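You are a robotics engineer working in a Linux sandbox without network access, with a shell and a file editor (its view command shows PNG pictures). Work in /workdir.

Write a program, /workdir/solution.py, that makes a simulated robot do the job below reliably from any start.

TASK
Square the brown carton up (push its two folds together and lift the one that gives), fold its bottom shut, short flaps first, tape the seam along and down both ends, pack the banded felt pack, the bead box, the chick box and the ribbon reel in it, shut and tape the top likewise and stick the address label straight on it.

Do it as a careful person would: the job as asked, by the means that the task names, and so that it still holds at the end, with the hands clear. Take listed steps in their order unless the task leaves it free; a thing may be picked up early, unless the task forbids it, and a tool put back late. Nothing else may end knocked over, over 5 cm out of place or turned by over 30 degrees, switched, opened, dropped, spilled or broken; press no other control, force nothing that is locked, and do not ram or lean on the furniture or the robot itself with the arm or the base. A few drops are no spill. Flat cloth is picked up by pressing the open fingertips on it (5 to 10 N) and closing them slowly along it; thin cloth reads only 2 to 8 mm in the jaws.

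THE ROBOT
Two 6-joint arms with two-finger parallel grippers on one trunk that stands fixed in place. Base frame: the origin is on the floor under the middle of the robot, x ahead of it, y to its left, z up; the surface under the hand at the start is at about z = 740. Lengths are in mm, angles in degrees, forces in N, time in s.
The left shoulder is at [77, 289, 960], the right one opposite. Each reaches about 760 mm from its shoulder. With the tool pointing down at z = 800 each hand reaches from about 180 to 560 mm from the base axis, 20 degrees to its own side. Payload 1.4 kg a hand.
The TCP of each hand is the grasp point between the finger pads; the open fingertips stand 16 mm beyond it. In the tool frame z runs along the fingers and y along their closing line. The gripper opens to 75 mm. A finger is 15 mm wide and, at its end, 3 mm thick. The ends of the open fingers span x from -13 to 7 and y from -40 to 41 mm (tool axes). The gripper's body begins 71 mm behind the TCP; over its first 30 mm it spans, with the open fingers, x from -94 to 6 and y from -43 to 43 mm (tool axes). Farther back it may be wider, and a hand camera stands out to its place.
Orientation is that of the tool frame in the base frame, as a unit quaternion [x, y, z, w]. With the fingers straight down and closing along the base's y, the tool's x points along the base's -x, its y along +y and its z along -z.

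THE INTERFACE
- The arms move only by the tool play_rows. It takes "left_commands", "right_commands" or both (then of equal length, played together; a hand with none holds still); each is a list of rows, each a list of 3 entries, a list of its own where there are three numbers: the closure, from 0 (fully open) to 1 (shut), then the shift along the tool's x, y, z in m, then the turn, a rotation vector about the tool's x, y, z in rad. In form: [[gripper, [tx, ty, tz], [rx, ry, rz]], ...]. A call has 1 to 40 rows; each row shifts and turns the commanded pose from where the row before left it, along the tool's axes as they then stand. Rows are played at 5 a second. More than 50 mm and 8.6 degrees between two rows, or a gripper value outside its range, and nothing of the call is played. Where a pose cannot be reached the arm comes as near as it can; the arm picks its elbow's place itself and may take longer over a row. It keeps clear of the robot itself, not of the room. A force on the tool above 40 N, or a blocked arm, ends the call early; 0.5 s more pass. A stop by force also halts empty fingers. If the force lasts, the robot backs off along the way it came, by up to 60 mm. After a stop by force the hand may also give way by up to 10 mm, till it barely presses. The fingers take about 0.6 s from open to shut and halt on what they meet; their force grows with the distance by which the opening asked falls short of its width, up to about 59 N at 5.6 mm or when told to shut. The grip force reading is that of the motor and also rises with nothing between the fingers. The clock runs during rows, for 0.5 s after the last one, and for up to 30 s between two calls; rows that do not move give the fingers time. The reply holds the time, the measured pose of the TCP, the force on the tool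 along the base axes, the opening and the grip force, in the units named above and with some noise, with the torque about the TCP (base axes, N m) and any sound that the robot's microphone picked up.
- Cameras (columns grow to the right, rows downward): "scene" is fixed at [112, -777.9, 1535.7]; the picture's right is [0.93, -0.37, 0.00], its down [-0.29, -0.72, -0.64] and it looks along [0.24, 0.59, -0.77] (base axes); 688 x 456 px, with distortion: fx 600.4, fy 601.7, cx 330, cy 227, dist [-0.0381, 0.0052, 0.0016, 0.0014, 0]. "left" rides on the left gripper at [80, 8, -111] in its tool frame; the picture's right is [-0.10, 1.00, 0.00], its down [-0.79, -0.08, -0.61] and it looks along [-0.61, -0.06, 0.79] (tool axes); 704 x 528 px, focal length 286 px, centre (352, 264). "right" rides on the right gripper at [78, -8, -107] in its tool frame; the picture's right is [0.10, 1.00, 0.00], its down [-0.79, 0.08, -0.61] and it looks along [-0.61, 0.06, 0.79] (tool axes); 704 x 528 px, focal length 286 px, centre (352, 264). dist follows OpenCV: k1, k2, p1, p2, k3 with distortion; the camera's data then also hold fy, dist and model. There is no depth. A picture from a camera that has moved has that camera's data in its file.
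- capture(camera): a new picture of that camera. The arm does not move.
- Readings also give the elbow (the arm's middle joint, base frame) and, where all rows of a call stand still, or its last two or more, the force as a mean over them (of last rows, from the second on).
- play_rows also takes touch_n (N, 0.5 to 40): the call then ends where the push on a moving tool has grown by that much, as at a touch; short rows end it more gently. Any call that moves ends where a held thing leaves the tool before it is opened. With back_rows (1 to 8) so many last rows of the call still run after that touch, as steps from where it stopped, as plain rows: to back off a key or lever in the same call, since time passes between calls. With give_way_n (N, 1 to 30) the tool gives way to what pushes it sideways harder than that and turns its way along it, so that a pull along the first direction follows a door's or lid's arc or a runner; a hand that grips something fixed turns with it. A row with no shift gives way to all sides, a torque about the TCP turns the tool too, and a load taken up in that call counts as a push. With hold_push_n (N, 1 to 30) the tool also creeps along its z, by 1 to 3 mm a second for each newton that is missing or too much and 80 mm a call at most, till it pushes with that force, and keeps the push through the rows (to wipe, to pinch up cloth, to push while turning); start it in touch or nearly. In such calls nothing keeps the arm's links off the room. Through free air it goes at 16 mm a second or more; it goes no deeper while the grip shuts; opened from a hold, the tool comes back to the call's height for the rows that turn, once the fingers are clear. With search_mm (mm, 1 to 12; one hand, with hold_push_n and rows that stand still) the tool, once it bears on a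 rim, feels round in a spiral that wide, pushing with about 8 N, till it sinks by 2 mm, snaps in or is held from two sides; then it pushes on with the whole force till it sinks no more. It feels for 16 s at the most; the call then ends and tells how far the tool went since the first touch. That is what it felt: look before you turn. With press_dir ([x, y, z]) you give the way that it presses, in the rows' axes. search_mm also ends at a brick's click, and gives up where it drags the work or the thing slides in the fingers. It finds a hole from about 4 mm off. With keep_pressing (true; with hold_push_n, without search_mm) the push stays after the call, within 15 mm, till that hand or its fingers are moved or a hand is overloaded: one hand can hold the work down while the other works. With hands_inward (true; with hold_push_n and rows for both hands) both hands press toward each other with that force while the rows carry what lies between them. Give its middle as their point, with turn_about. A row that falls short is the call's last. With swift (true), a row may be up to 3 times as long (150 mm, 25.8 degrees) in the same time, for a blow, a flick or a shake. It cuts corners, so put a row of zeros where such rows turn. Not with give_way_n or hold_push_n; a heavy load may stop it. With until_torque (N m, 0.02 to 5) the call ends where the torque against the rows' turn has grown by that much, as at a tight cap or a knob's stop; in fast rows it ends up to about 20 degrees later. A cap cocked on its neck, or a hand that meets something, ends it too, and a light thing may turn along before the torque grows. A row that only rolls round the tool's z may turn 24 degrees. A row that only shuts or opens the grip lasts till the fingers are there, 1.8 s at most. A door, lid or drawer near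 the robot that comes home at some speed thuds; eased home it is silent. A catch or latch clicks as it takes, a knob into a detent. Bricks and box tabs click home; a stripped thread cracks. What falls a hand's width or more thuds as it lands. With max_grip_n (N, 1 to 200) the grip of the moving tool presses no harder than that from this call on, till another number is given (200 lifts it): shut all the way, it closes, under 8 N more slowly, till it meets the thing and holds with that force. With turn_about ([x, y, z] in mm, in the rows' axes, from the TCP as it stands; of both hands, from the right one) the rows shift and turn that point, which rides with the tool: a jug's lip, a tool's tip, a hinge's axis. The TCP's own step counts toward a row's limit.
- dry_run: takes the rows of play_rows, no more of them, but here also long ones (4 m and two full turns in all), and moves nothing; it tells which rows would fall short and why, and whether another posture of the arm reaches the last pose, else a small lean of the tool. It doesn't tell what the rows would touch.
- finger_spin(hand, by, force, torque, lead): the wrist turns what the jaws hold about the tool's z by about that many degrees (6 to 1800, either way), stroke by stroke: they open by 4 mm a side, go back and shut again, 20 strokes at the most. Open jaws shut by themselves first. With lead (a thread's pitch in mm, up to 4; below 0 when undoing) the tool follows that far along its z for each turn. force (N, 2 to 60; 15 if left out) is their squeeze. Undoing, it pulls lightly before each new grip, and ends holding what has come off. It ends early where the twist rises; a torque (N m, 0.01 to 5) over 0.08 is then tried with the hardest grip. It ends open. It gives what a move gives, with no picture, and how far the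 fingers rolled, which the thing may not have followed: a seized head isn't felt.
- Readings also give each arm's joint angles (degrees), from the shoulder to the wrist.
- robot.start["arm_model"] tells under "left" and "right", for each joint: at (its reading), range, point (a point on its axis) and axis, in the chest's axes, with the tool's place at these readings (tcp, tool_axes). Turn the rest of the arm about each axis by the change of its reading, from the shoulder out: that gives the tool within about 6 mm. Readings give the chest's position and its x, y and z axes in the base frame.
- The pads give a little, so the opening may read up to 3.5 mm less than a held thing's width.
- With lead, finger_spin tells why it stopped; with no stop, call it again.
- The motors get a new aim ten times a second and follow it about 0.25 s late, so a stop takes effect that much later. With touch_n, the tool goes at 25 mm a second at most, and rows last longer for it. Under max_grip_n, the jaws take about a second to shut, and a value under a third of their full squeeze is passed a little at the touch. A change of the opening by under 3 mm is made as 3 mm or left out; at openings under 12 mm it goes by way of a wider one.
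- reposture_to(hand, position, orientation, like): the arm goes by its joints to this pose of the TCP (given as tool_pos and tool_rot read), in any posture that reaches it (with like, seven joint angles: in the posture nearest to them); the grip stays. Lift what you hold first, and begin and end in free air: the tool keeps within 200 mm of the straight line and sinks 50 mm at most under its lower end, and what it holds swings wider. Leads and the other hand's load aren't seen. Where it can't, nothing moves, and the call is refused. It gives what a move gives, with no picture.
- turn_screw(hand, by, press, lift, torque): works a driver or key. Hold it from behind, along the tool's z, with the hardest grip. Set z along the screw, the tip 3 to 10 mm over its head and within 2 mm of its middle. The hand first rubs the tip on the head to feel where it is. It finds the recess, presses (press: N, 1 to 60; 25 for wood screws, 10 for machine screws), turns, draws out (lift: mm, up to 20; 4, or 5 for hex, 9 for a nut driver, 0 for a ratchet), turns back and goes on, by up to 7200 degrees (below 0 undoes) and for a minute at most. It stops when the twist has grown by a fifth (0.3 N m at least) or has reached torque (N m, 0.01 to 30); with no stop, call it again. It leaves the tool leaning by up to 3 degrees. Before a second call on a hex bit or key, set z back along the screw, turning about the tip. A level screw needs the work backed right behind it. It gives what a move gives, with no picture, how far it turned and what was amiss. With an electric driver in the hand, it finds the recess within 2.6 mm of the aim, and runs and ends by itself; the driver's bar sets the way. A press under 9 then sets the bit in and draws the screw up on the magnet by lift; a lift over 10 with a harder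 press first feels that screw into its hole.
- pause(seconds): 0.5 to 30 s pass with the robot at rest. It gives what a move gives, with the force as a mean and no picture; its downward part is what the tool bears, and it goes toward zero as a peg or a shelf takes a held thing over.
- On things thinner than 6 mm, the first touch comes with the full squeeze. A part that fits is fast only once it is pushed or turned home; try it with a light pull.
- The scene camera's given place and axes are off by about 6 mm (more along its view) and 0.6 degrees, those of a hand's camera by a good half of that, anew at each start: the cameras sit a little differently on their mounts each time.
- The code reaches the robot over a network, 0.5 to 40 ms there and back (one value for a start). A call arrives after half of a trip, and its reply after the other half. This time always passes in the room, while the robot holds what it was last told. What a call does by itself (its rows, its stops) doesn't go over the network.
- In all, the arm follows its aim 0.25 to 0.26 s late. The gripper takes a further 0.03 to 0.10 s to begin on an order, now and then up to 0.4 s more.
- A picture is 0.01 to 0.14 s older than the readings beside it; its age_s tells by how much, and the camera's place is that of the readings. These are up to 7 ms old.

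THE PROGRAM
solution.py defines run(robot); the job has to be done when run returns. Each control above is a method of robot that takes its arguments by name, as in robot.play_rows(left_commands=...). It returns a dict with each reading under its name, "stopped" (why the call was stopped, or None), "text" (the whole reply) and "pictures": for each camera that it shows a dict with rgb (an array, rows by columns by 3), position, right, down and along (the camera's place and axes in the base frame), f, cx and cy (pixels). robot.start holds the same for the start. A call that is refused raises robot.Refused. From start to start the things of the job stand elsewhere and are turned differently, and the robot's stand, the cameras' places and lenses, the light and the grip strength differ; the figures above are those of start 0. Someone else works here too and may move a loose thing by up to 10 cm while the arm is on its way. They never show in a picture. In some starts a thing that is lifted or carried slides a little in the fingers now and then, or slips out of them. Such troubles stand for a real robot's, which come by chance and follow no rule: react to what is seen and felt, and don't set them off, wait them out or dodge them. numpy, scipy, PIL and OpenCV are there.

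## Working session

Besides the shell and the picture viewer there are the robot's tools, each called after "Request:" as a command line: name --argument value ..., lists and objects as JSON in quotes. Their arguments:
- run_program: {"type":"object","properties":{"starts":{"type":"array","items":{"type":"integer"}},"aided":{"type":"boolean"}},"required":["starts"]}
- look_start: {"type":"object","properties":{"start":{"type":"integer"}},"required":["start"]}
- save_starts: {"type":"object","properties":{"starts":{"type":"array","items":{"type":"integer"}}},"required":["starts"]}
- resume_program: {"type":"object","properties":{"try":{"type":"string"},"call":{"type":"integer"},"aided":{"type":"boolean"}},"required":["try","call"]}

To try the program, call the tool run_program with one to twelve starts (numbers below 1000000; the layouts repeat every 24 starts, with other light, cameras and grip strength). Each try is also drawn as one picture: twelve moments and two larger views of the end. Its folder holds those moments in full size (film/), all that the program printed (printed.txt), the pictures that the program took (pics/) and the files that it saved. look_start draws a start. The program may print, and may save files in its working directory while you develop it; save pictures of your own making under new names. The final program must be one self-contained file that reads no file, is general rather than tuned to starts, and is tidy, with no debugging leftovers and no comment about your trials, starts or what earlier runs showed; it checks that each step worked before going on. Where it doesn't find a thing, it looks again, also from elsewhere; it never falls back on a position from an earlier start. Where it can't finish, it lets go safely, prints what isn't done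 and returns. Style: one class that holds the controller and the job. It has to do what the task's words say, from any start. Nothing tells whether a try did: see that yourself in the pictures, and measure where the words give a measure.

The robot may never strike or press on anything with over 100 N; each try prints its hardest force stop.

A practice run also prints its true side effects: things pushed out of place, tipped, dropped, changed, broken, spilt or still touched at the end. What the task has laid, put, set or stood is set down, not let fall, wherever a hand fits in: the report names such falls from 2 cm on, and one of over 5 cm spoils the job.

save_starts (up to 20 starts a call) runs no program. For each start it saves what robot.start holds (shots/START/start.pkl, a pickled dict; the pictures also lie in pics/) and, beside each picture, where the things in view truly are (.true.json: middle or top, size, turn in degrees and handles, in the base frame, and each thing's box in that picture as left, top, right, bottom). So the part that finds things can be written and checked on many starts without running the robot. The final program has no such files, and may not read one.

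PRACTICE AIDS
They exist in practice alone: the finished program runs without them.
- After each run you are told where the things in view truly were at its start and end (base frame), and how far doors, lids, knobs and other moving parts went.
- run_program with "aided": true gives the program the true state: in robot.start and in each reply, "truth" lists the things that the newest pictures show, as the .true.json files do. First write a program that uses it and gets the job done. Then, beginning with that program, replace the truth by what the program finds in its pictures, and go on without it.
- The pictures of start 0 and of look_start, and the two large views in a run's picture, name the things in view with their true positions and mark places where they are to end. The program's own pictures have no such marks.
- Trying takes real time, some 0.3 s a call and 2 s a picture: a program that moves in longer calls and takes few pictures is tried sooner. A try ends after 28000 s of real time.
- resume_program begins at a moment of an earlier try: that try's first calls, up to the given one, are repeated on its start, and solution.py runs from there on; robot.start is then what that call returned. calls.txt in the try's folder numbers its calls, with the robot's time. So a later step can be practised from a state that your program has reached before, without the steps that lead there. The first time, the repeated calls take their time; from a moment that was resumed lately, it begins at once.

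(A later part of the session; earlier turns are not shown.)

View /workdir/start0/pics/000_scene.png

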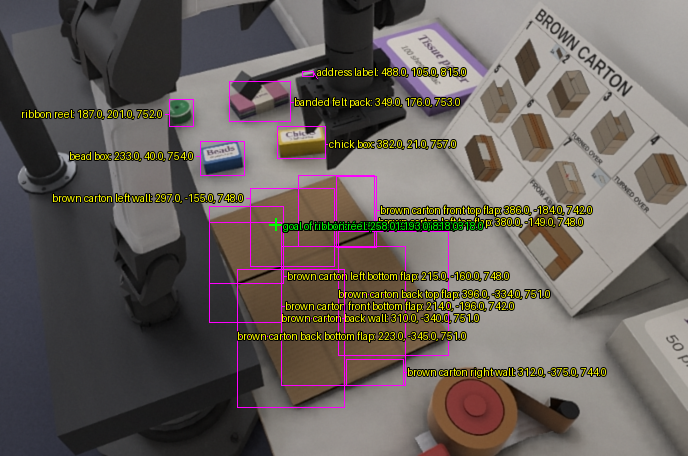

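View /workdir/v/lay.png

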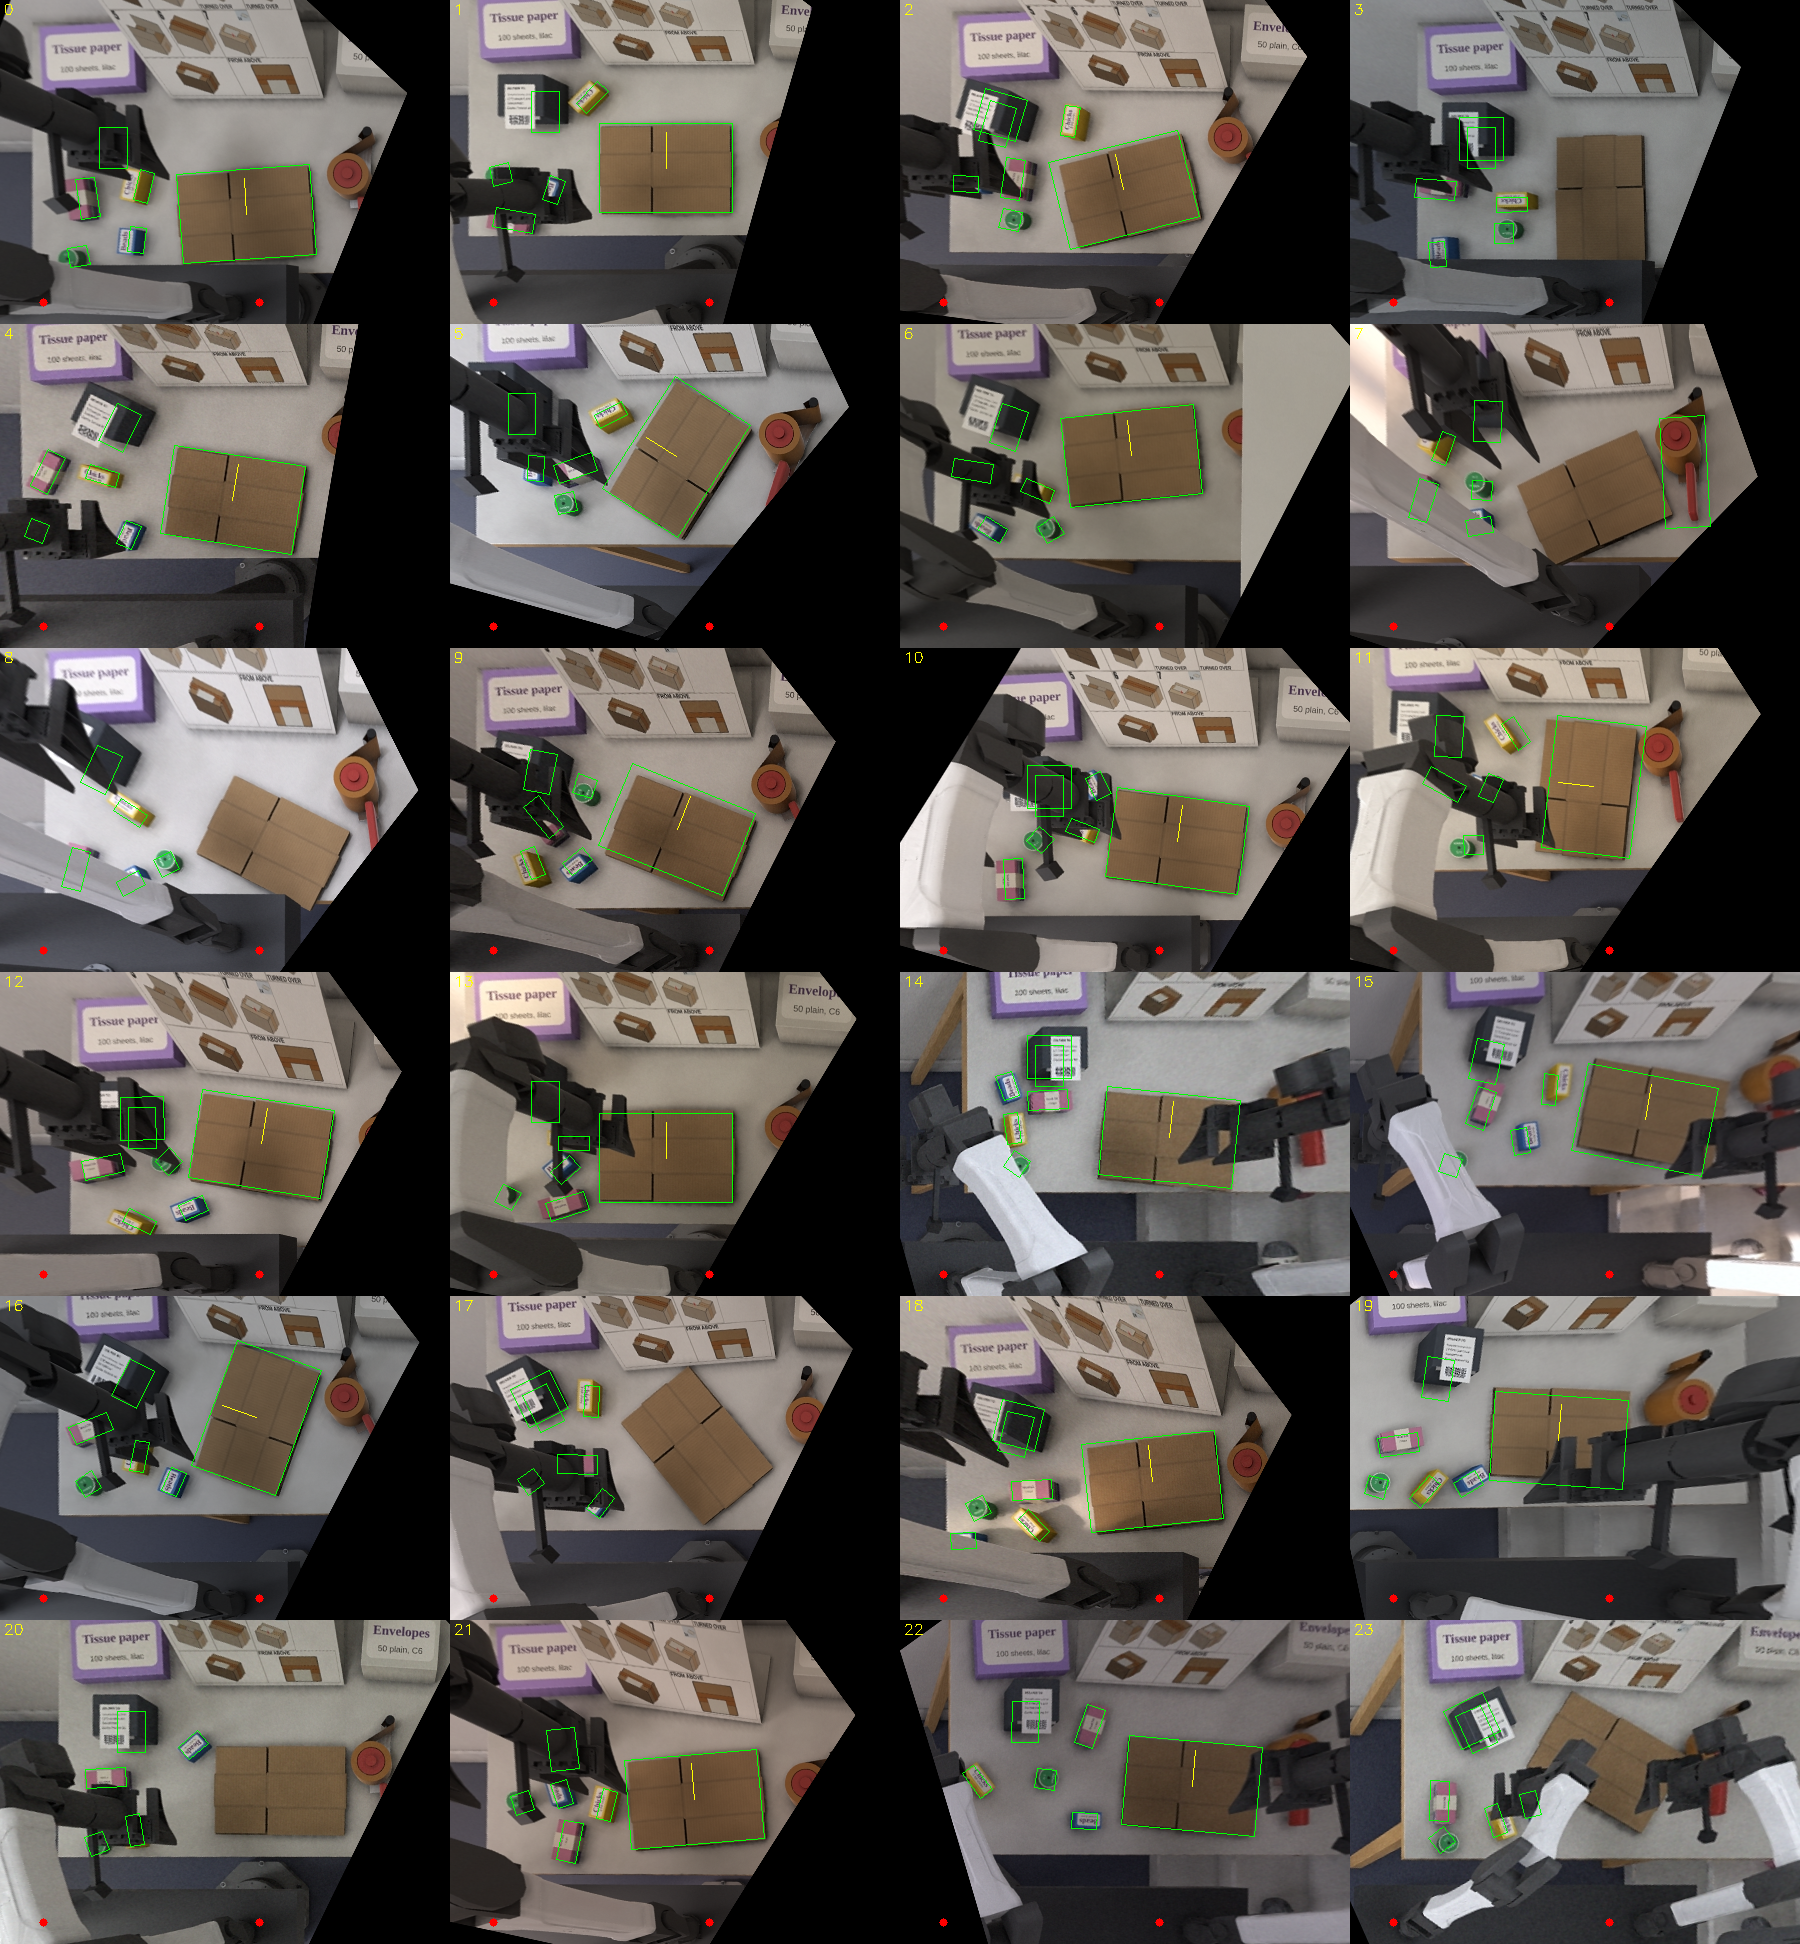

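```bash
cd /workdir && ls runs/004_start0 runs/004_start0/* | head -60; ls v; python3 -c "
import json,glob
for j in sorted(glob.glob('shots/1/pics/*.true.json')):
    print(j)
    for t in json.load(open(j))['things']: print('  ',{k:v for k,v in t.items() if k not in ('box',)})
" | cut -c1-330 | head -50
```

```text
runs/004_start0/b0.pkl
runs/004_start0/b0.png
runs/004_start0/c0.pkl
runs/004_start0/c0.png
runs/004_start0/c1.pkl
runs/004_start0/c1.png
runs/004_start0/c2.pkl
runs/004_start0/c2.png
runs/004_start0/calls.txt
runs/004_start0/film.png
runs/004_start0/g0.pkl
runs/004_start0/g0.png
runs/004_start0/g1.pkl
runs/004_start0/g1.png
runs/004_start0/g2.pkl
runs/004_start0/g2.png
runs/004_start0/g3.pkl
runs/004_start0/g3.png
runs/004_start0/g4.pkl
runs/004_start0/g4.png
runs/004_start0/g5.pkl
runs/004_start0/g5.png
runs/004_start0/g6.pkl
runs/004_start0/g6.png
runs/004_start0/l0.pkl
runs/004_start0/l0.png
runs/004_start0/l1.pkl
runs/004_start0/l1.png
runs/004_start0/printed.txt
runs/004_start0/solution.py

runs/004_start0:
b0.pkl
b0.png
c0.pkl
c0.png
c1.pkl
c1.png
c2.pkl
c2.png
calls.txt
film
film.png
g0.pkl
g0.png
g1.pkl
g1.png
g2.pkl
g2.png
g3.pkl
g3.png
g4.pkl
g4.png
g5.pkl
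g5.png
g6.pkl
g6.png
l0.pkl
l0.png
l1.pkl
a.png
b.png
board.png
g.png
lay.png
lf.png
scenes0.png
scenes1.png
scenes2.png
scenes3.png
t.png
shots/1/pics/000_left.true.json
   {'name': 'brown carton', 'centre': [433.0, -105.0, 742.0], 'size': [220.0, 96.0, 4.0], 'yaw': -90.0, 'tilt': 0, 'foot_top_z': [740.0, 743.0]}
   {'name': 'banded felt pack', 'centre': [288.0, 242.0, 753.0], 'size': [111.0, 53.0, 26.0], 'yaw': 80.0, 'tilt': 0, 'foot_top_z': [740.0, 766.0]}
   {'name': 'brown carton inside', 'top': [391.0, -105.0, 818.0], 'size': [208.0, 138.0], 'yaw': -90.0}
   {'name': 'bead box', 'centre': [372.0, 131.0, 754.0], 'size': [70.0, 45.0, 28.0], 'yaw': 160.0, 'tilt': 0, 'foot_top_z': [740.0, 768.0]}
   {'name': 'chick box', 'centre': [629.0, 25.0, 757.0], 'size': [85.0, 40.0, 35.0], 'yaw': 136.0, 'tilt': 0, 'foot_top_z': [740.0, 775.0]}
   {'name': 'ribbon reel', 'centre': [415.0, 279.0, 752.0], 'size': [54.0, 54.0, 24.0], 'yaw': 103.0, 'tilt': 0, 'foot_top_z': [740.0, 764.0]}
   {'name': 'address label', 'centre': [588.0, 155.0, 815.0], 'size': [76.0, 114.0, 0.0], 'yaw': -90.0, 'tilt': 0, 'foot_top_z': [814.0, 816.0]}
   {'name': 'brown carton left bottom flap', 'centre': [351.0, -70.0, 748.0], 'handles': [[321.0, -94.0, 749.0]], 'moves': 'turns', 'axis': [0.0, -1.0, 0.03], 'pivot': [389.0, -70.0, 748.0], 'now': 0.0, 'shut_open': [90.0, 0.0]}
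   {'name': 'brown carton front bottom flap', 'centre': [347.0, -105.0, 742.0], 'handles': [[317.0, -69.0, 742.0]], 'moves': 'turns', 'axis': [0.0, 1.0, 0.0], 'pivot': [385.0, -105.0, 742.0], 'now': 0.0, 'shut_open': [90.0, 0.0]}
   {'name': 'brown carton left wall', 'centre': [433.0, -70.0, 748.0], 'moves': 'turns', 'axis': [-1.0, 0.0, 0.0], 'pivot': [433.0, -145.0, 749.0], 'now': 2.0, 'shut_open': [90.0, 0.0]}
   {'name': 'brown carton back bottom flap', 'centre': [347.0, -255.0, 751.0], 'handles': [[317.0, -291.0, 751.0]], 'moves': 'turns', 'axis': [0.0, -1.0, 0.0], 'pivot': [385.0, -255.0, 751.0], 'now': 0.0, 'shut_open': [90.0, 0.0]}
   {'name': 'brown carton back wall', 'centre': [433.0, -255.0, 751.0], 'moves': 'turns', 'axis': [-1.0, 0.0, 0.0], 'pivot': [433.0, -365.0, 749.0], 'now': 178.0, 'shut_open': [90.0, 0.0]}
   {'name': 'brown carton right bottom flap', 'centre': [351.0, -290.0, 744.0], 'handles': [[321.0, -266.0, 744.0]], 'moves': 'turns', 'axis': [0.0, 1.0, -0.03], 'pivot': [389.0, -290.0, 744.0], 'now': -0.0, 'shut_open': [90.0, 0.0]}
   {'name': 'brown carton left top flap', 'centre': [515.0, -70.0, 748.0], 'handles': [[545.0, -70.0, 748.0]], 'moves': 'turns', 'axis': [0.0, 1.0, -0.03], 'pivot': [477.0, -70.0, 748.0], 'now': 0.0, 'shut_open': [90.0, 0.0]}
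   {'name': 'brown carton front top flap', 'centre': [519.0, -105.0, 742.0], 'handles': [[549.0, -105.0, 742.0]], 'moves': 'turns', 'axis': [0.0, -1.0, 0.0], 'pivot': [481.0, -105.0, 742.0], 'now': 0.0, 'shut_open': [90.0, 0.0]}
   {'name': 'brown carton right wall', 'centre': [433.0, -290.0, 744.0], 'moves': 'turns', 'axis': [-1.0, 0.0, 0.0], 'pivot': [433.0, -215.0, 743.0], 'now': 2.0, 'shut_open': [90.0, 0.0]}
shots/1/pics/000_right.true.json
   {'name': 'brown carton', 'centre': [433.0, -105.0, 742.0], 'size': [220.0, 96.0, 4.0], 'yaw': -90.0, 'tilt': 0, 'foot_top_z': [740.0, 743.0]}
   {'name': 'banded felt pack', 'centre': [288.0, 242.0, 753.0], 'size': [111.0, 53.0, 26.0], 'yaw': 80.0, 'tilt': 0, 'foot_top_z': [740.0, 766.0]}
   {'name': 'brown carton inside', 'top': [391.0, -105.0, 818.0], 'size': [208.0, 138.0], 'yaw': -90.0}
   {'name': 'bead box', 'centre': [372.0, 131.0, 754.0], 'size': [70.0, 45.0, 28.0], 'yaw': 160.0, 'tilt': 0, 'foot_top_z': [740.0, 768.0]}
   {'name': 'chick box', 'centre': [629.0, 25.0, 757.0], 'size': [85.0, 40.0, 35.0], 'yaw': 136.0, 'tilt': 0, 'foot_top_z': [740.0, 775.0]}
   {'name': 'ribbon reel', 'centre': [415.0, 279.0, 752.0], 'size': [54.0, 54.0, 24.0], 'yaw': 103.0, 'tilt': 0, 'foot_top_z': [740.0, 764.0]}
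   {'name': 'address label', 'centre': [588.0, 155.0, 815.0], 'size': [76.0, 114.0, 0.0], 'yaw': -90.0, 'tilt': 0, 'foot_top_z': [814.0, 816.0]}
   {'name': 'brown carton left bottom flap', 'centre': [351.0, -70.0, 748.0], 'handles': [[321.0, -94.0, 749.0]], 'moves': 'turns', 'axis': [0.0, -1.0, 0.03], 'pivot': [389.0, -70.0, 748.0], 'now': 0.0, 'shut_open': [90.0, 0.0]}
   {'name': 'brown carton front bottom flap', 'centre': [347.0, -105.0, 742.0], 'handles': [[317.0, -69.0, 742.0]], 'moves': 'turns', 'axis': [0.0, 1.0, 0.0], 'pivot': [385.0, -105.0, 742.0], 'now': 0.0, 'shut_open': [90.0, 0.0]}
   {'name': 'brown carton left wall', 'centre': [433.0, -70.0, 748.0], 'moves': 'turns', 'axis': [-1.0, 0.0, 0.0], 'pivot': [433.0, -145.0, 749.0], 'now': 2.0, 'shut_open': [90.0, 0.0]}
   {'name': 'brown carton back bottom flap', 'centre': [347.0, -255.0, 751.0], 'handles': [[317.0, -291.0, 751.0]], 'moves': 'turns', 'axis': [0.0, -1.0, 0.0], 'pivot': [385.0, -255.0, 751.0], 'now': 0.0, 'shut_open': [90.0, 0.0]}
   {'name': 'brown carton back wall', 'centre': [433.0, -255.0, 751.0], 'moves': 'turns', 'axis': [-1.0, 0.0, 0.0], 'pivot': [433.0, -365.0, 749.0], 'now': 178.0, 'shut_open': [90.0, 0.0]}
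   {'name': 'brown carton right bottom flap', 'centre': [351.0, -290.0, 744.0], 'handles': [[321.0, -266.0, 744.0]], 'moves': 'turns', 'axis': [0.0, 1.0, -0.03], 'pivot': [389.0, -290.0, 744.0], 'now': -0.0, 'shut_open': [90.0, 0.0]}
   {'name': 'brown carton left top flap', 'centre': [515.0, -70.0, 748.0], 'handles': [[545.0, -70.0, 748.0]], 'moves': 'turns', 'axis': [0.0, 1.0, -0.03], 'pivot': [477.0, -70.0, 748.0], 'now': 0.0, 'shut_open': [90.0, 0.0]}
   {'name': 'brown carton front top flap', 'centre': [519.0, -105.0, 742.0], 'handles': [[549.0, -105.0, 742.0]], 'moves': 'turns', 'axis': [0.0, -1.0, 0.0], 'pivot': [481.0, -105.0, 742.0], 'now': 0.0, 'shut_open': [90.0, 0.0]}
   {'name': 'brown carton right wall', 'centre': [433.0, -290.0, 744.0], 'moves': 'turns', 'axis': [-1.0, 0.0, 0.0], 'pivot': [433.0, -215.0, 743.0], 'now': 2.0, 'shut_open': [90.0, 0.0]}
shots/1/pics/000_scene.true.json
   {'name': 'brown carton', 'centre': [433.0, -105.0, 742.0], 'size': [220.0, 96.0, 4.0], 'yaw': -90.0, 'tilt': 0, 'foot_top_z': [740.0, 743.0]}
   {'name': 'banded felt pack', 'centre': [288.0, 242.0, 753.0], 'size': [111.0, 53.0, 26.0], 'yaw': 80.0, 'tilt': 0, 'foot_top_z': [740.0, 766.0]}
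   {'name': 'brown carton inside', 'top': [391.0, -105.0, 818.0], 'size': [208.0, 138.0], 'yaw': -90.0}
   {'name': 'bead box', 'centre': [372.0, 131.0, 754.0], 'size': [70.0, 45.0, 28.0], 'yaw': 160.0, 'tilt': 0, 'foot_top_z': [740.0, 768.0]}
   {'name': 'chick box', 'centre': [629.0, 25.0, 757.0], 'size': [85.0, 40.0, 35.0], 'yaw': 136.0, 'tilt': 0, 'foot_top_z': [740.0, 775.0]}
   {'name': 'ribbon reel', 'centre': [415.0, 279.0, 752.0], 'size': [54.0, 54.0, 24.0], 'yaw': 103.0, 'tilt': 0, 'foot_top_z': [740.0, 764.0]}
   {'name': 'address label', 'centre': [588.0, 155.0, 815.0], 'size': [76.0, 114.0, 0.0], 'yaw': -90.0, 'tilt': 0, 'foot_top_z': [814.0, 816.0]}
   {'name': 'brown carton left bottom flap', 'centre': [351.0, -70.0, 748.0], 'handles': [[321.0, -94.0, 749.0]], 'moves': 'turns', 'axis': [0.0, -1.0, 0.03], 'pivot': [389.0, -70.0, 748.0], 'now': 0.0, 'shut_open': [90.0, 0.0]}
   {'name': 'brown carton front bottom flap', 'centre': [347.0, -105.0, 742.0], 'handles': [[317.0, -69.0, 742.0]], 'moves': 'turns', 'axis': [0.0, 1.0, 0.0], 'pivot': [385.0, -105.0, 742.0], 'now': 0.0, 'shut_open': [90.0, 0.0]}
   {'name': 'brown carton left wall', 'centre': [433.0, -70.0, 748.0], 'moves': 'turns', 'axis': [-1.0, 0.0, 0.0], 'pivot': [433.0, -145.0, 749.0], 'now': 2.0, 'shut_open': [90.0, 0.0]}
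   {'name': 'brown carton back bottom flap', 'centre': [347.0, -255.0, 751.0], 'handles': [[317.0, -291.0, 751.0]], 'moves': 'turns', 'axis': [0.0, -1.0, 0.0], 'pivot': [385.0, -255.0, 751.0], 'now': 0.0, 'shut_open': [90.0, 0.0]}
   {'name': 'brown carton back wall', 'centre': [433.0, -255.0, 751.0], 'moves': 'turns', 'axis': [-1.0, 0.0, 0.0], 'pivot': [433.0, -365.0, 749.0], 'now': 178.0, 'shut_open': [90.0, 0.0]}
   {'name': 'brown carton right bottom flap', 'centre': [351.0, -290.0, 744.0], 'handles': [[321.0, -266.0, 744.0]], 'moves': 'turns', 'axis': [0.0, 1.0, -0.03], 'pivot': [389.0, -290.0, 744.0], 'now': -0.0, 'shut_open': [90.0, 0.0]}
   {'name': 'brown carton left top flap', 'centre': [515.0, -70.0, 748.0], 'handles': [[545.0, -70.0, 748.0]], 'moves': 'turns', 'axis': [0.0, 1.0, -0.03], 'pivot': [477.0, -70.0, 748.0], 'now': 0.0, 'shut_open': [90.0, 0.0]}
   {'name': 'brown carton front top flap', 'centre': [519.0, -105.0, 742.0], 'handles': [[549.0, -105.0, 742.0]], 'moves': 'turns', 'axis': [0.0, -1.0, 0.0], 'pivot': [481.0, -105.0, 742.0], 'now': 0.0, 'shut_open': [90.0, 0.0]}
```

```bash
cd /workdir && python3 tile.py g 3 0.8 runs/004_start0/g0.png runs/004_start0/g1.png runs/004_start0/g2.png runs/004_start0/g3.png runs/004_start0/g4.png runs/004_start0/g5.png; cat exp.py | head -80
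```

```text
from lib import *
def square(g,back=(90,),FMAX=18,tilt=24,snap=False):
    t=g.truth['brown carton']; c=A(*t['centre']); c[2]=740; e=rot(Z,t['yaw'])@X; n=np.cross(Z,e)
    k0=np.tan(np.radians(tilt)); sn=np.sin(np.radians(tilt))
    RL=frame(-Z+e*k0,-n); RR=frame(-Z-e*k0,-n)
    L=c-110*e; Rr=c+260*e
    wl,wr=4.0/sn-6,9.2/sn-6
    sl=np.sign(RL[:,1]@e); sr=-np.sign(RR[:,1]@e)
    PL=A(-3,sl*(wl/2+3),16); PR=A(-3,sr*(wr/2+3),16)   # foremost edges
    jgo(g,left=[at(L-12*e+Z*60,RL,PL,g=1-wl/75),at(L-12*e+Z*25,RL,PL)],right=[at(Rr+12*e+Z*60,RR,PR,g=1-wr/75),at(Rr+12*e+Z*25,RR,PR)],tag='above')
    g.move(left=at(L-12*e-Z*9,RL,PL),right=at(Rr+12*e-Z*2,RR,PR),mm=6,tag='table')
    z={'left':tip(g,'left',PL)[2]-740,'right':tip(g,'right',PR)[2]-740-8.7}; print(z)
    def pose(F,th,Fz=0):
        P=c+(110+150*np.cos(np.radians(th)))*e+Z*(150*np.sin(np.radians(th))+3.5); d=unit(P-L-3.5*Z)
        k=np.clip((th-20)/70,0,1.3)
        return (loaded('left',at(L+Z*z['left'],frame(-Z+e*(k0+.8*k)+.15*k*n,-n),PL),F*(d@e)*e-Z*3,PL),loaded('right',at(P+Z*z['right'],frame(-Z-e*k0+.45*k*n,-n),PR),-F*d+Fz*Z,PR))
    def hold(seq,tag):
        w=[pose(*s) for s in seq]
        g.move(left=[a for a,b in w],right=[b for a,b in w],mm=8,deg=2.5,tag=tag)
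        print('   tips',f1(tip(g,'left',PL)),f1(tip(g,'right',PR)),g.carton())
    hold([(0,2,-3),(3,2,-3),(6,2,-2)],'touch')
    if snap: g.snap('left','a0'); g.snap('right','a1')
    hold([(12,2),(FMAX,2,1),(FMAX,5,1),(FMAX,9,1)],'push')
    hold([(14,13,1),(9,20),(6,30),(4,45),(4,60)],'lift')
    g.mem.update(c=c,e=e,n=n)
    hold([(4,a) for a in(70,80,90,98,105)],'over')
    return c,e,n

from kin import *
def box_pose(g):
    "centre and axes (x long, y back->front wall, z bottom->top) from the truth"
    T=g.truth; th=[T[k]['now'] for k in('brown carton left wall','brown carton right wall') if k in T and k in g.fresh]; th=th[0] if th else 90
    ct,st=np.cos(np.radians(th)),np.sin(np.radians(th)); M=[];W=[]
    wall={'front':A(-75*ct,75*st+1.75,0),'back':A(75*ct,-75*st-1.75,0),'left':A(-110-1.75*st,-1.75*ct,0),'right':A(110+1.75*st,1.75*ct,0)}
    for k,p in wall.items():
        nm='brown carton' if k=='front' else 'brown carton %s wall'%k
        if nm in g.fresh: M.append(p); W.append(T[nm]['centre'])
        for end,s in(('top',1),('bottom',-1)):
            nm='brown carton %s %s flap'%(k,end)
            if nm in g.fresh: M.append(p+Z*s*(48 if k in('front','back') else 44.9)); W.append(T[nm]['pivot'])
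    M,W=np.array(M),np.array(W,float); r,res=Rot.align_vectors(W-W.mean(0),M-M.mean(0)); R=r.as_matrix()
    if res>4 or len(M)<4: print('   box_pose: n',len(M),'res %.1f'%res)
    return W.mean(0)-R@M.mean(0),R
def show(g,name=None,cam='scene'):
    g.snap(cam,name); c,B=box_pose(g); print('   BOX',f0(c),'x',f2(B[:,0]),'z',f2(B[:,2]),g.carton().split('|')[0].strip()); return c,B
def level(B):
    "nearest orientation that has one axis vertical"
    k=np.argmax(np.abs(B[2])); v=B[:,k]*np.sign(B[2,k]); return Rot.align_vectors([Z],[v])[0].as_matrix()@B
FINE=True
HALF=A(113.5,78.5,124)
def rest_height(B,half=HALF): return 740+np.abs(B[2])@half
def carry(g,c,B,hands,path,F=6,mm=10,deg=3,tag='carry',weight=.9,out=30):
    "hands: h->(contact point, inward normal (box frame), tool point, opening, [R per knot]); path: [(c,B)]"
    def way(h,k,f,back=0,fz=0,up=0):
        P,N,pt,w,Rs=hands[h]; ck,Bk=path[k]; return loaded(h,at(ck+Bk@(P-back*N)+up*Z,Rs[k],pt,g=1-w/75),f*Bk@N+fz*Z,pt)
    jgo(g,**{h:[way(h,0,0,out,up=90),way(h,0,0,out)] for h in hands},tag=tag+' near')
    g.move(**{h:[way(h,0,0,4),way(h,0,1),way(h,0,F)] for h in hands},mm=6,deg=2,tag=tag+' squeeze')
    n=len(path)
    for ks in([[k] for k in range(0,n)] if FINE else (range(1,n//2+1),range(n//2+1,n))):
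        g.move(**{h:[way(h,k,F,fz=weight/2*(k<n-1)) for k in ks] for h in hands},mm=mm,deg=deg,tag=tag)
        cb,Bb=box_pose(g); print('      tips in box',*[f0(Bb.T@(tip(g,h,hands[h][2])-cb)) for h in hands],g.carton().split('|')[0].strip(),end=''); print('      err',f0(cb-path[ks[-1]][0]),f0(np.degrees(Rot.from_matrix(Bb@path[ks[-1]][1].T).as_rotvec())))
    g.move(**{h:[way(h,n-1,F,fz=-.5),way(h,n-1,0,3),way(h,n-1,0,out)] for h in hands},mm=6,deg=2,tag=tag+' release')
def quarter(g,c,B,axis,sgn,P,c1,g0,g1,a0,camdir,w=60,tilt=40,pit=10,half0=HALF,half1=HALF,F=6,tag='q'):
    "axis: box-frame inward normal of the left hand's wall; P: point in the wall's plane"
    d=B@axis; t=np.linspace(0,1,11); path=[]
    for u in t:
        Bk=rot(d,sgn*90*u)@B; ck=c+(A(*c1[:2],0)-c*A(1,1,0))*u; ck[2]=rest_height(Bk)+(14*np.sin(np.pi*u)**.4 if 0<u<1 else 0)+(rest_height(Bk,half0)-rest_height(Bk))*(1-u)+(rest_height(Bk,half1)-rest_height(Bk))*u; path.append((ck,Bk))
    RL=[]
    for u,(ck,Bk) in zip(t,path):
        x=rot(d,a0)@Bk@camdir; gam=np.radians(g0+(g1-g0)*u); RL.append(frame(d*np.cos(gam)+x*np.sin(gam),x))
    n=np.cross(Z,d); RR=frame(-Z-d*np.tan(np.radians(tilt))+n*np.tan(np.radians(pit)),-n); D=np.abs(axis)@HALF
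    sr=-np.sign(RR[:,1]@d)
    carry(g,c,B,{'left':(P-axis*D,axis,A(-10,0,16),w,RL),'right':(P+axis*D,-axis,A(0,3*sr,16),0,[RR]*len(t))},path,F=F,tag=tag)
def flap_pt(c,out,D,hz,th,r,along=0):
    "point on the outer face of an upper flap; out: outward normal of its wall"
    t=np.radians(th); return c+out*D+Z*hz+r*(Z*np.cos(t)-out*np.sin(t))+2.5*(out*np.cos(t)+Z*np.sin(t))+along*np.cross(Z,out)
```

View /workdir/v/g.png

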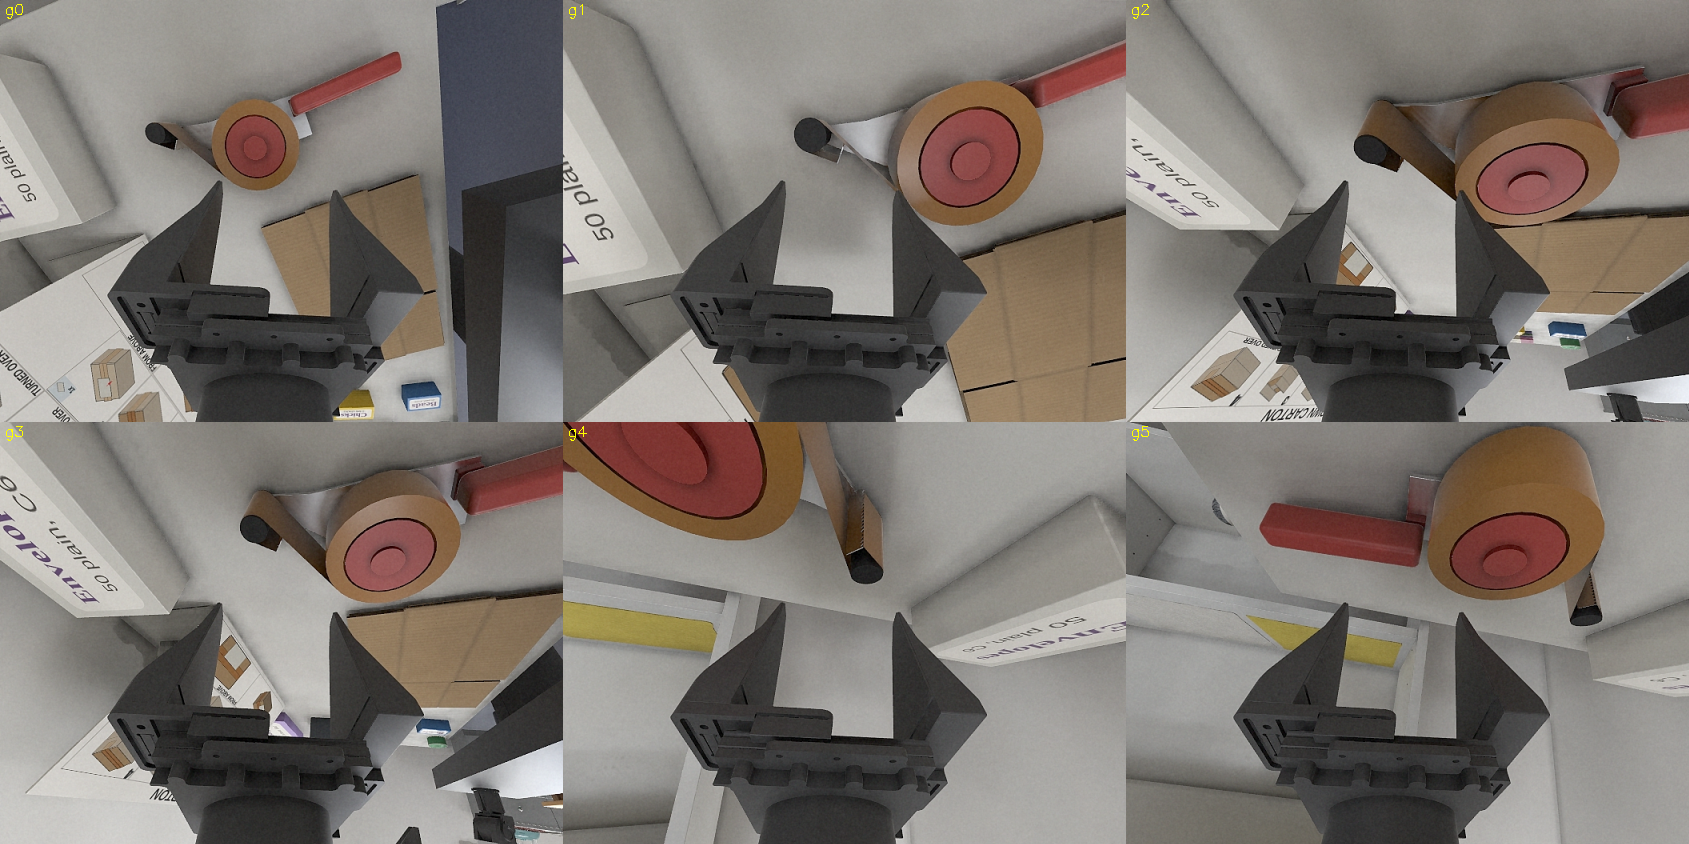

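```bash
cd /workdir && cat > x.py <<'EOF'
from dev import *
def gun_balls():
    b=[(0,0,w,12) for w in(-14,0,14)]+[(-102+39*cos(a),58+39*sin(a),w,14) for a in range(0,360,30) for w in(-12,12)]
    b+=[(u,32,0,16) for u in(-175,-210,-245,-280)]+[(u,v,-26,3) for u,v in((-25,0),(-55,3),(-90,5),(-125,12),(-160,15),(-25,25),(-160,70))]
    return np.array(b,float)
def true_gun(g):
    t=g.T['red tape gun']; G=turn(Z,t['yaw']); return A(*t['centre'])+G@A(141.5,-49.5,0),G
def reach(g,hand,p,R,point=(0,0,0),n=1):
    aim=p.copy()
    for i in range(n):
        aim=aim+p-g.pose(hand,None,point)[0]; g.play({hand:[g.solve(hand,aim,R,point)[0]]})
def turn_gun(g,o,G,deg,ug=-235,beta=10):
    H=frame(A(sin(beta),0,-cos(beta)),-X); P=A(ug,32,-2); R=G@H; p=o+G@P; c=o+G@A(-102,58,0)
    q,m=g.solve('right',p+times([70,0],Z),R); print('margins',m)
    g.travel({'right':q[0]},{'right':48}); g.play({'right':q[1:]},mm=12); reach(g,'right',p,R)
    g.say('at gun',f1(g.pose('right')[0]-p),g.jaws('right',0))
    T=turn(Z,np.linspace(0,deg,6)); q,m=g.solve('right',c+apply(T,p-c)+times([4,6,6,6,6,0],Z),T@R); print('margins',m)
    g.play({'right':q},mm=12,deg=4); g.jaws('right',48)
    g.play({'right':[g.solve('right',c+T[-1]@(p-c)+70*Z,T[-1]@R)[0]]},mm=20)
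    o2,G2=c+T[-1]@(o-c),T[-1]@G; t=true_gun(g); print('gun err',f1(t[0]-o2),f2(t[1][:,0]),f2(G2[:,0]),'red tape gun' in g.fresh); return t
def take_gun(g,o,G,beta=15,ug=-178):
    H=frame(A(sin(beta),0,-cos(beta)),X); P=A(ug,32,-7); R=G@H; p=o+G@P
    g.blocks['red tape gun']=(o+G@A(-141.5,49.5,0),G,A(154,62,29))
    q,m=g.solve('right',p+times([70,0],Z),R); print('gun margins',m)
    g.travel({'right':q[0]},{'right':44})
    g.play({'right':q[1:]},mm=12); reach(g,'right',p,R)
    g.say('at gun',f1(g.pose('right')[0]-p),g.jaws('right',0)); g.blocks.pop('red tape gun',None); o,G=true_gun(g)
    p1,R1=g.pose('right'); g.mem['gun']=(R1.T@(o-p1),R1.T@G)   # gun frame in tool axes
    b=gun_balls(); g.load['right']=np.column_stack([g.mem['gun'][0]+b[:,:3]@g.mem['gun'][1].T,b[:,3]])
    g.play({'right':[g.solve('right',p+Z*h,R)[0] for h in(40,90)]},mm=12); gun_rep(g,'lifted')
def gun_rep(g,tag):
    o,H=g.mem['gun']; p,R=g.pose('right',None,o); t=g.T['red tape gun']; G=R@H
    d=G.T@(A(*t['centre'])-p)-A(-141.5,49.5,0); dh=G.T@(A(*t['handles'][0])-p)-A(-235,32,0)
    g.say(tag,'roller',f0(p),'u',f2(G[:,0]),'F',f1(g.push('right',o)),'w%.1f'%g.reading['right_grip_width'],'slip',f0(d) if 'red tape gun' in g.fresh else '?',f0(dh),g.flaps())
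def gun_q(g,P,G,F=None):
    o,H=g.mem['gun']; q,m=g.solve('right',P,G@H.T,o)
    if np.min(m)<0: print('  !! gun IK',f0(m),f0(q))
    return q if F is None else g.loaded('right',q,F,o)
def gunG(D,tau):
    u=times(sin(tau),D)-times(cos(tau),Z); v=-times(cos(tau),D)-times(sin(tau),Z); return np.stack([u,v,np.cross(u,v)],-1)
EOF
cat > solution.py <<'EOF'
import sys; sys.path.insert(0,'/workdir')
from x import *
@guarded
def run(robot):
    g=Dev(robot,CAL1); g.true_things()
    g.T.setdefault('red tape gun',{'name': 'red tape gun', 'centre': [467.0, -523.0, 769.0], 'size': [307.0, 125.0, 58.0], 'yaw': 5.0,'handles': [[375.0, -548.0, 769.0]]})
    o,G=true_gun(g); o,G=turn_gun(g,o,G,40)
    if robot is None: c=o+G@A(-102,58,0); T=turn(Z,40); o,G=c+T@(o-c),T@G; g.T['red tape gun'].update(centre=list(o+G@A(-141.5,49.5,0)),yaw=45)
    take_gun(g,o,G); g.snap('scene','g0'); g.snap('right','g1')
    D=heading(100); G=gunG(D,-8); P0=A(480,-330,752+12)
    g.travel({'right':gun_q(g,P0+60*Z,G)}); gun_rep(g,'above'); g.snap('right','g2'); g.snap('scene','g3')
EOF
./fk.sh
```

```text
margins [33.68342917 46.04193867]
  4   6.2 at gun [-0.0 0.0 -0.0] 0.0
margins [45.38136776 41.22411417 36.76059097 31.62690985 25.68666055 14.3399964 ]
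gun err [-6.5 -80.0 0.0] [1.00 0.09 0.00] [0.71 0.71 0.00] False
gun margins [11.73083864 17.46880002]
 11  19.9 at gun [0.0 -0.0 -0.0] 0.0
 12  22.0 lifted roller [619 -480 859] u [0.71 0.71 0.00] F [0.0 -0.0 -0.0] w0.0 slip ? [15 92 -90] rw:2
 15  27.1 above roller [480 -330 824] u [0.02 -0.14 -0.99] F [-0.0 -0.0 0.0] w0.0 slip ? [317 155 141] rw:2
```

Request:
run_program --starts '[1]' --aided true

```text
start 1: the program ran to its end; ended at 24 s after 13 calls; force stops 0; side effects: post gun is still touched; picture: runs/035_start1/film.png
truly, at the start (base frame, mm): brown carton middle [433.0, -105.0, 742.0], turned -90.0 degrees; banded felt pack middle [288.0, 242.0, 753.0], turned 80.0 degrees; brown carton inside top [391.0, -105.0, 818.0], turned -90.0 degrees; bead box middle [372.0, 131.0, 754.0], turned 160.0 degrees; chick box middle [629.0, 25.0, 757.0], turned 136.0 degrees; ribbon reel middle [415.0, 279.0, 752.0], turned 103.0 degrees; address label middle [588.0, 155.0, 815.0], turned -90.0 degrees; brown carton left bottom flap middle [351.0, -70.0, 748.0], turned to 0.0 degrees (shut 90.0, open 0.0); brown carton front bottom flap middle [347.0, -105.0, 742.0], turned to 0.0 degrees (shut 90.0, open 0.0); brown carton left wall middle [433.0, -70.0, 748.0], turned to 2.0 degrees (shut 90.0, open 0.0); brown carton back bottom flap middle [347.0, -255.0, 751.0], turned to 0.0 degrees (shut 90.0, open 0.0); brown carton back wall middle [433.0, -255.0, 751.0], turned to 178.0 degrees (shut 90.0, open 0.0); brown carton right bottom flap middle [351.0, -290.0, 744.0], turned to -0.0 degrees (shut 90.0, open 0.0); brown carton left top flap middle [515.0, -70.0, 748.0], turned to 0.0 degrees (shut 90.0, open 0.0); brown carton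 front top flap middle [519.0, -105.0, 742.0], turned to 0.0 degrees (shut 90.0, open 0.0); brown carton right wall middle [433.0, -290.0, 744.0], turned to 2.0 degrees (shut 90.0, open 0.0)
truly, at the end (base frame, mm): brown carton middle [433.0, -105.0, 742.0], turned -90.0 degrees; banded felt pack middle [288.0, 242.0, 753.0], turned 80.0 degrees; brown carton inside top [391.0, -105.0, 818.0], turned -90.0 degrees; bead box middle [372.0, 131.0, 754.0], turned 160.0 degrees; chick box middle [629.0, 25.0, 757.0], turned 136.0 degrees; ribbon reel middle [415.0, 279.0, 752.0], turned 103.0 degrees; address label middle [588.0, 155.0, 815.0], turned -90.0 degrees; red tape gun middle [476.0, -545.0, 831.0], turned 44.0 degrees; brown carton right wall middle [433.0, -290.0, 744.0], turned to 2.0 degrees (shut 90.0, open 0.0); brown carton right top flap middle [515.0, -290.0, 744.0], turned to -0.0 degrees (shut 90.0, open 0.0); brown carton right bottom flap middle [351.0, -290.0, 744.0], turned to -0.0 degrees (shut 90.0, open 0.0); brown carton left bottom flap middle [351.0, -70.0, 748.0], turned to 0.0 degrees (shut 90.0, open 0.0); brown carton back wall middle [433.0, -255.0, 751.0], turned to 178.0 degrees (shut 90.0, open 0.0); brown carton back top flap middle [519.0, -255.0, 751.0], turned to 0.0 degrees (shut 90.0, open 0.0); spare yellow felt middle [316.0, -887.0, 770.0], its own corners [[460.0, -992.0, 770.0], [460.0, -792.0, 770.0], [180.0, -792.0, 770.0], [180.0, -992.0, 770.0]], 100% lying open; brown carton left wall middle [433.0, -70.0, 748.0], turned to 2.0 degrees (shut 90.0, open 0.0)
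truly, parts that move: brown carton left bottom flap turns from 90 (shut) to 0 (open) degrees: 0 at the start, 0 to 0 on the way, 0 at the end; brown carton front bottom flap turns from 90 (shut) to 0 (open) degrees: 0 at the start, 0 to 0 on the way, 0 at the end; brown carton left wall turns from 90 (shut) to 0 (open) degrees: 2 at the start, 2 to 2 on the way, 2 at the end; brown carton back bottom flap turns from 90 (shut) to 0 (open) degrees: 0 at the start, 0 to 0 on the way, 0 at the end; brown carton back wall turns from 90 (shut) to 0 (open) degrees: 178 at the start, 178 to 178 on the way, 178 at the end; brown carton right bottom flap turns from 90 (shut) to 0 (open) degrees: -0 at the start, -0 to -0 on the way, -0 at the end; brown carton left top flap turns from 90 (shut) to 0 (open) degrees: 0 at the start, 0 to 0 on the way, 0 at the end; brown carton front top flap turns from 90 (shut) to 0 (open) degrees: 0 at the start, 0 to 0 on the way, 0 at the end
```

```bash
cd /workdir && d=$(./last.sh) && echo $d && cat $d/log.txt && python3 tile.py a 2 1 $d/g0.png $d/g1.png $d/g2.png $d/g3.png
```

```text
/workdir/runs/035_start1
margins [33.68342917 46.04193867]
  4   6.6 at gun [-0.3 -0.1 0.0] 21.8
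margins [45.38136776 41.22411417 36.76059097 31.62690985 25.68666055 14.3399964 ]
gun err [3.4 -3.3 0.0] [0.72 0.69 0.00] [0.71 0.71 0.00] True
gun margins [11.83574411 17.57512278]
 11  21.4 at gun [-0.6 1.1 0.2] 21.8
 12  23.5 lifted roller [613 -484 823] u [0.73 0.68 -0.05] F [-2.0 -0.8 3.2] w21.8 slip [0 -1 -1] [-0 -1 -1] rw:2
  !! 13  {'taken': ''}
Traceback (most recent call last):
  File "/workdir/dev.py", line 93, in run
    try: f(robot)
         ~^^^^^^^
  File "solution.py", line 9, in run
    take_gun(g,o,G); g.snap('scene','g0'); g.snap('right','g1')
                     ~~~~~~^^^^^^^^^^^^^^
  File "/workdir/dev.py", line 66, in snap
    if name and INRUN: cv2.imwrite(name+'.png',pic['rgb'][...,::-1]); pickle.dump(dict(pic=pic,q={h:s.angles(h) for h in SIDE},truth=s.reading.get('truth')),open(name+'.pkl','wb'))
                                                                                                    ~~~~~~~~^^^
  File "/workdir/core.py", line 181, in angles
    axes = Rotation.from_quat(self.reading[hand + "_tool_rot"]).as_matrix()
                              ~~~~~~~~~~~~^^^^^^^^^^^^^^^^^^^^
KeyError: 'left_tool_rot'

missing /workdir/runs/035_start1/g1.png
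missing /workdir/runs/035_start1/g2.png
missing /workdir/runs/035_start1/g3.png[ WARN:0@0.022] global loadsave.cpp:275 findDecoder imread_('/workdir/runs/035_start1/g1.png'): can't open/read file: check file path/integrity
[ WARN:0@0.022] global loadsave.cpp:275 findDecoder imread_('/workdir/runs/035_start1/g2.png'): can't open/read file: check file path/integrity
[ WARN:0@0.022] global loadsave.cpp:275 findDecoder imread_('/workdir/runs/035_start1/g3.png'): can't open/read file: check file path/integrity
```

View /workdir/v/a.png

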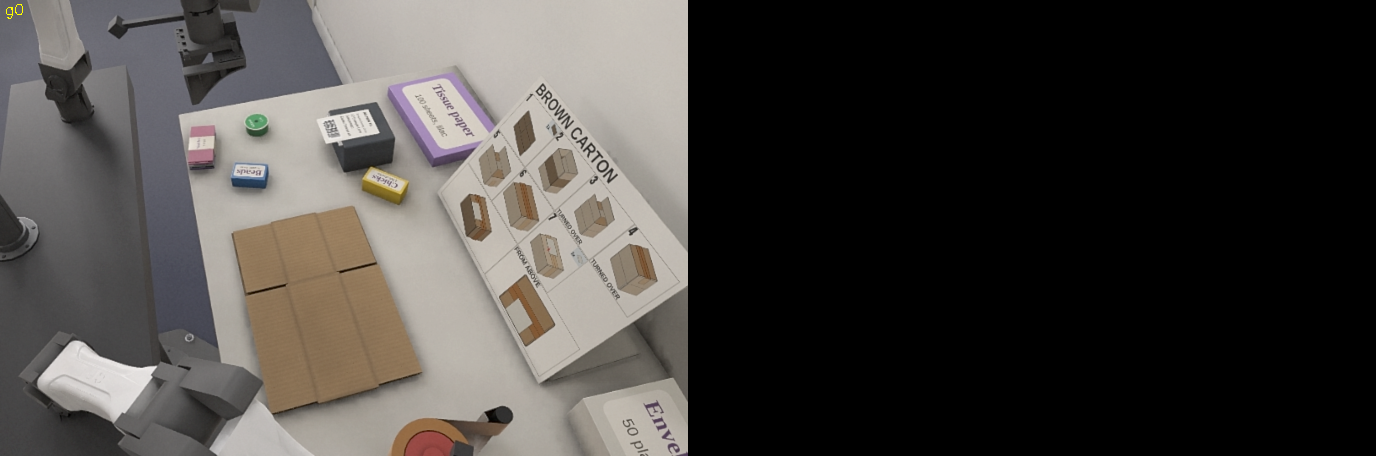

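```bash
cd /workdir && python3 - <<'EOF'
s=open('src/30_control.py').read()
s=s.replace('''        self.reading = getattr(self.robot, name)(**arguments)
        return self.reading
''','''        reply = getattr(self.robot, name)(**arguments)
        self.reading = {**self.reading, **reply}
        return reply
''')
open('src/30_control.py','w').write(s)
EOF
cat > solution.py <<'EOF'
import sys; sys.path.insert(0,'/workdir')
from x import *
@guarded
def run(robot):
    g=Dev(robot,CAL1,at=(35,12))
    D=heading(100); G=gunG(D,-8); P0=A(480,-330,752+12); o=g.mem['gun'][0]; W=3.2*Z
    g.travel({'right':gun_q(g,P0+60*Z,G,W*.6)}); gun_rep(g,'above'); g.snap('right','g0')
    g.play({'right':[gun_q(g,P0+20*Z,G,W*.6)]},mm=8); gun_rep(g,'near')
    e=P0+20*Z-g.pose('right',None,o)[0]; print('sag',f1(e))
    g.play({'right':[gun_q(g,P0+e,G,W*.6),gun_q(g,P0+e,G,W*.6-10*Z)]},mm=6); gun_rep(g,'press'); g.snap('right','g1')
    for d in(10,20,40,80,120):
        g.play({'right':[gun_q(g,P0+e+d*D,G,W*.6-10*Z)]},mm=8); gun_rep(g,'draw %d'%d); print(g.T['brown carton']['centre'],g.reading['right_force'])
    g.snap('right','g2'); g.snap('scene','g3'); print(set(g.T)); print(g.reading['text'][-600:])
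EOF
./fk.sh 8
```

```text
right_moment: [-0.24, 0.09, 0.0]
right_grip_width: 21.8
right_grip_force: 51.1
right_joint angles: [-42.8, 64.6, 0.0, 44.5, 77.8, 77.1, 92.6]
right_elbow: [250.1, -475.8, 1073.1]
right joints allow a turn about the tool's z of: [20.0, -20.0]
chest position: [-0.0, -0.1, 960.1]
chest axes: [[1.0, 0.0, -0.0001], [0.0, 1.0, 0.0001], [0.0001, -0.0001, 1.0]]
```

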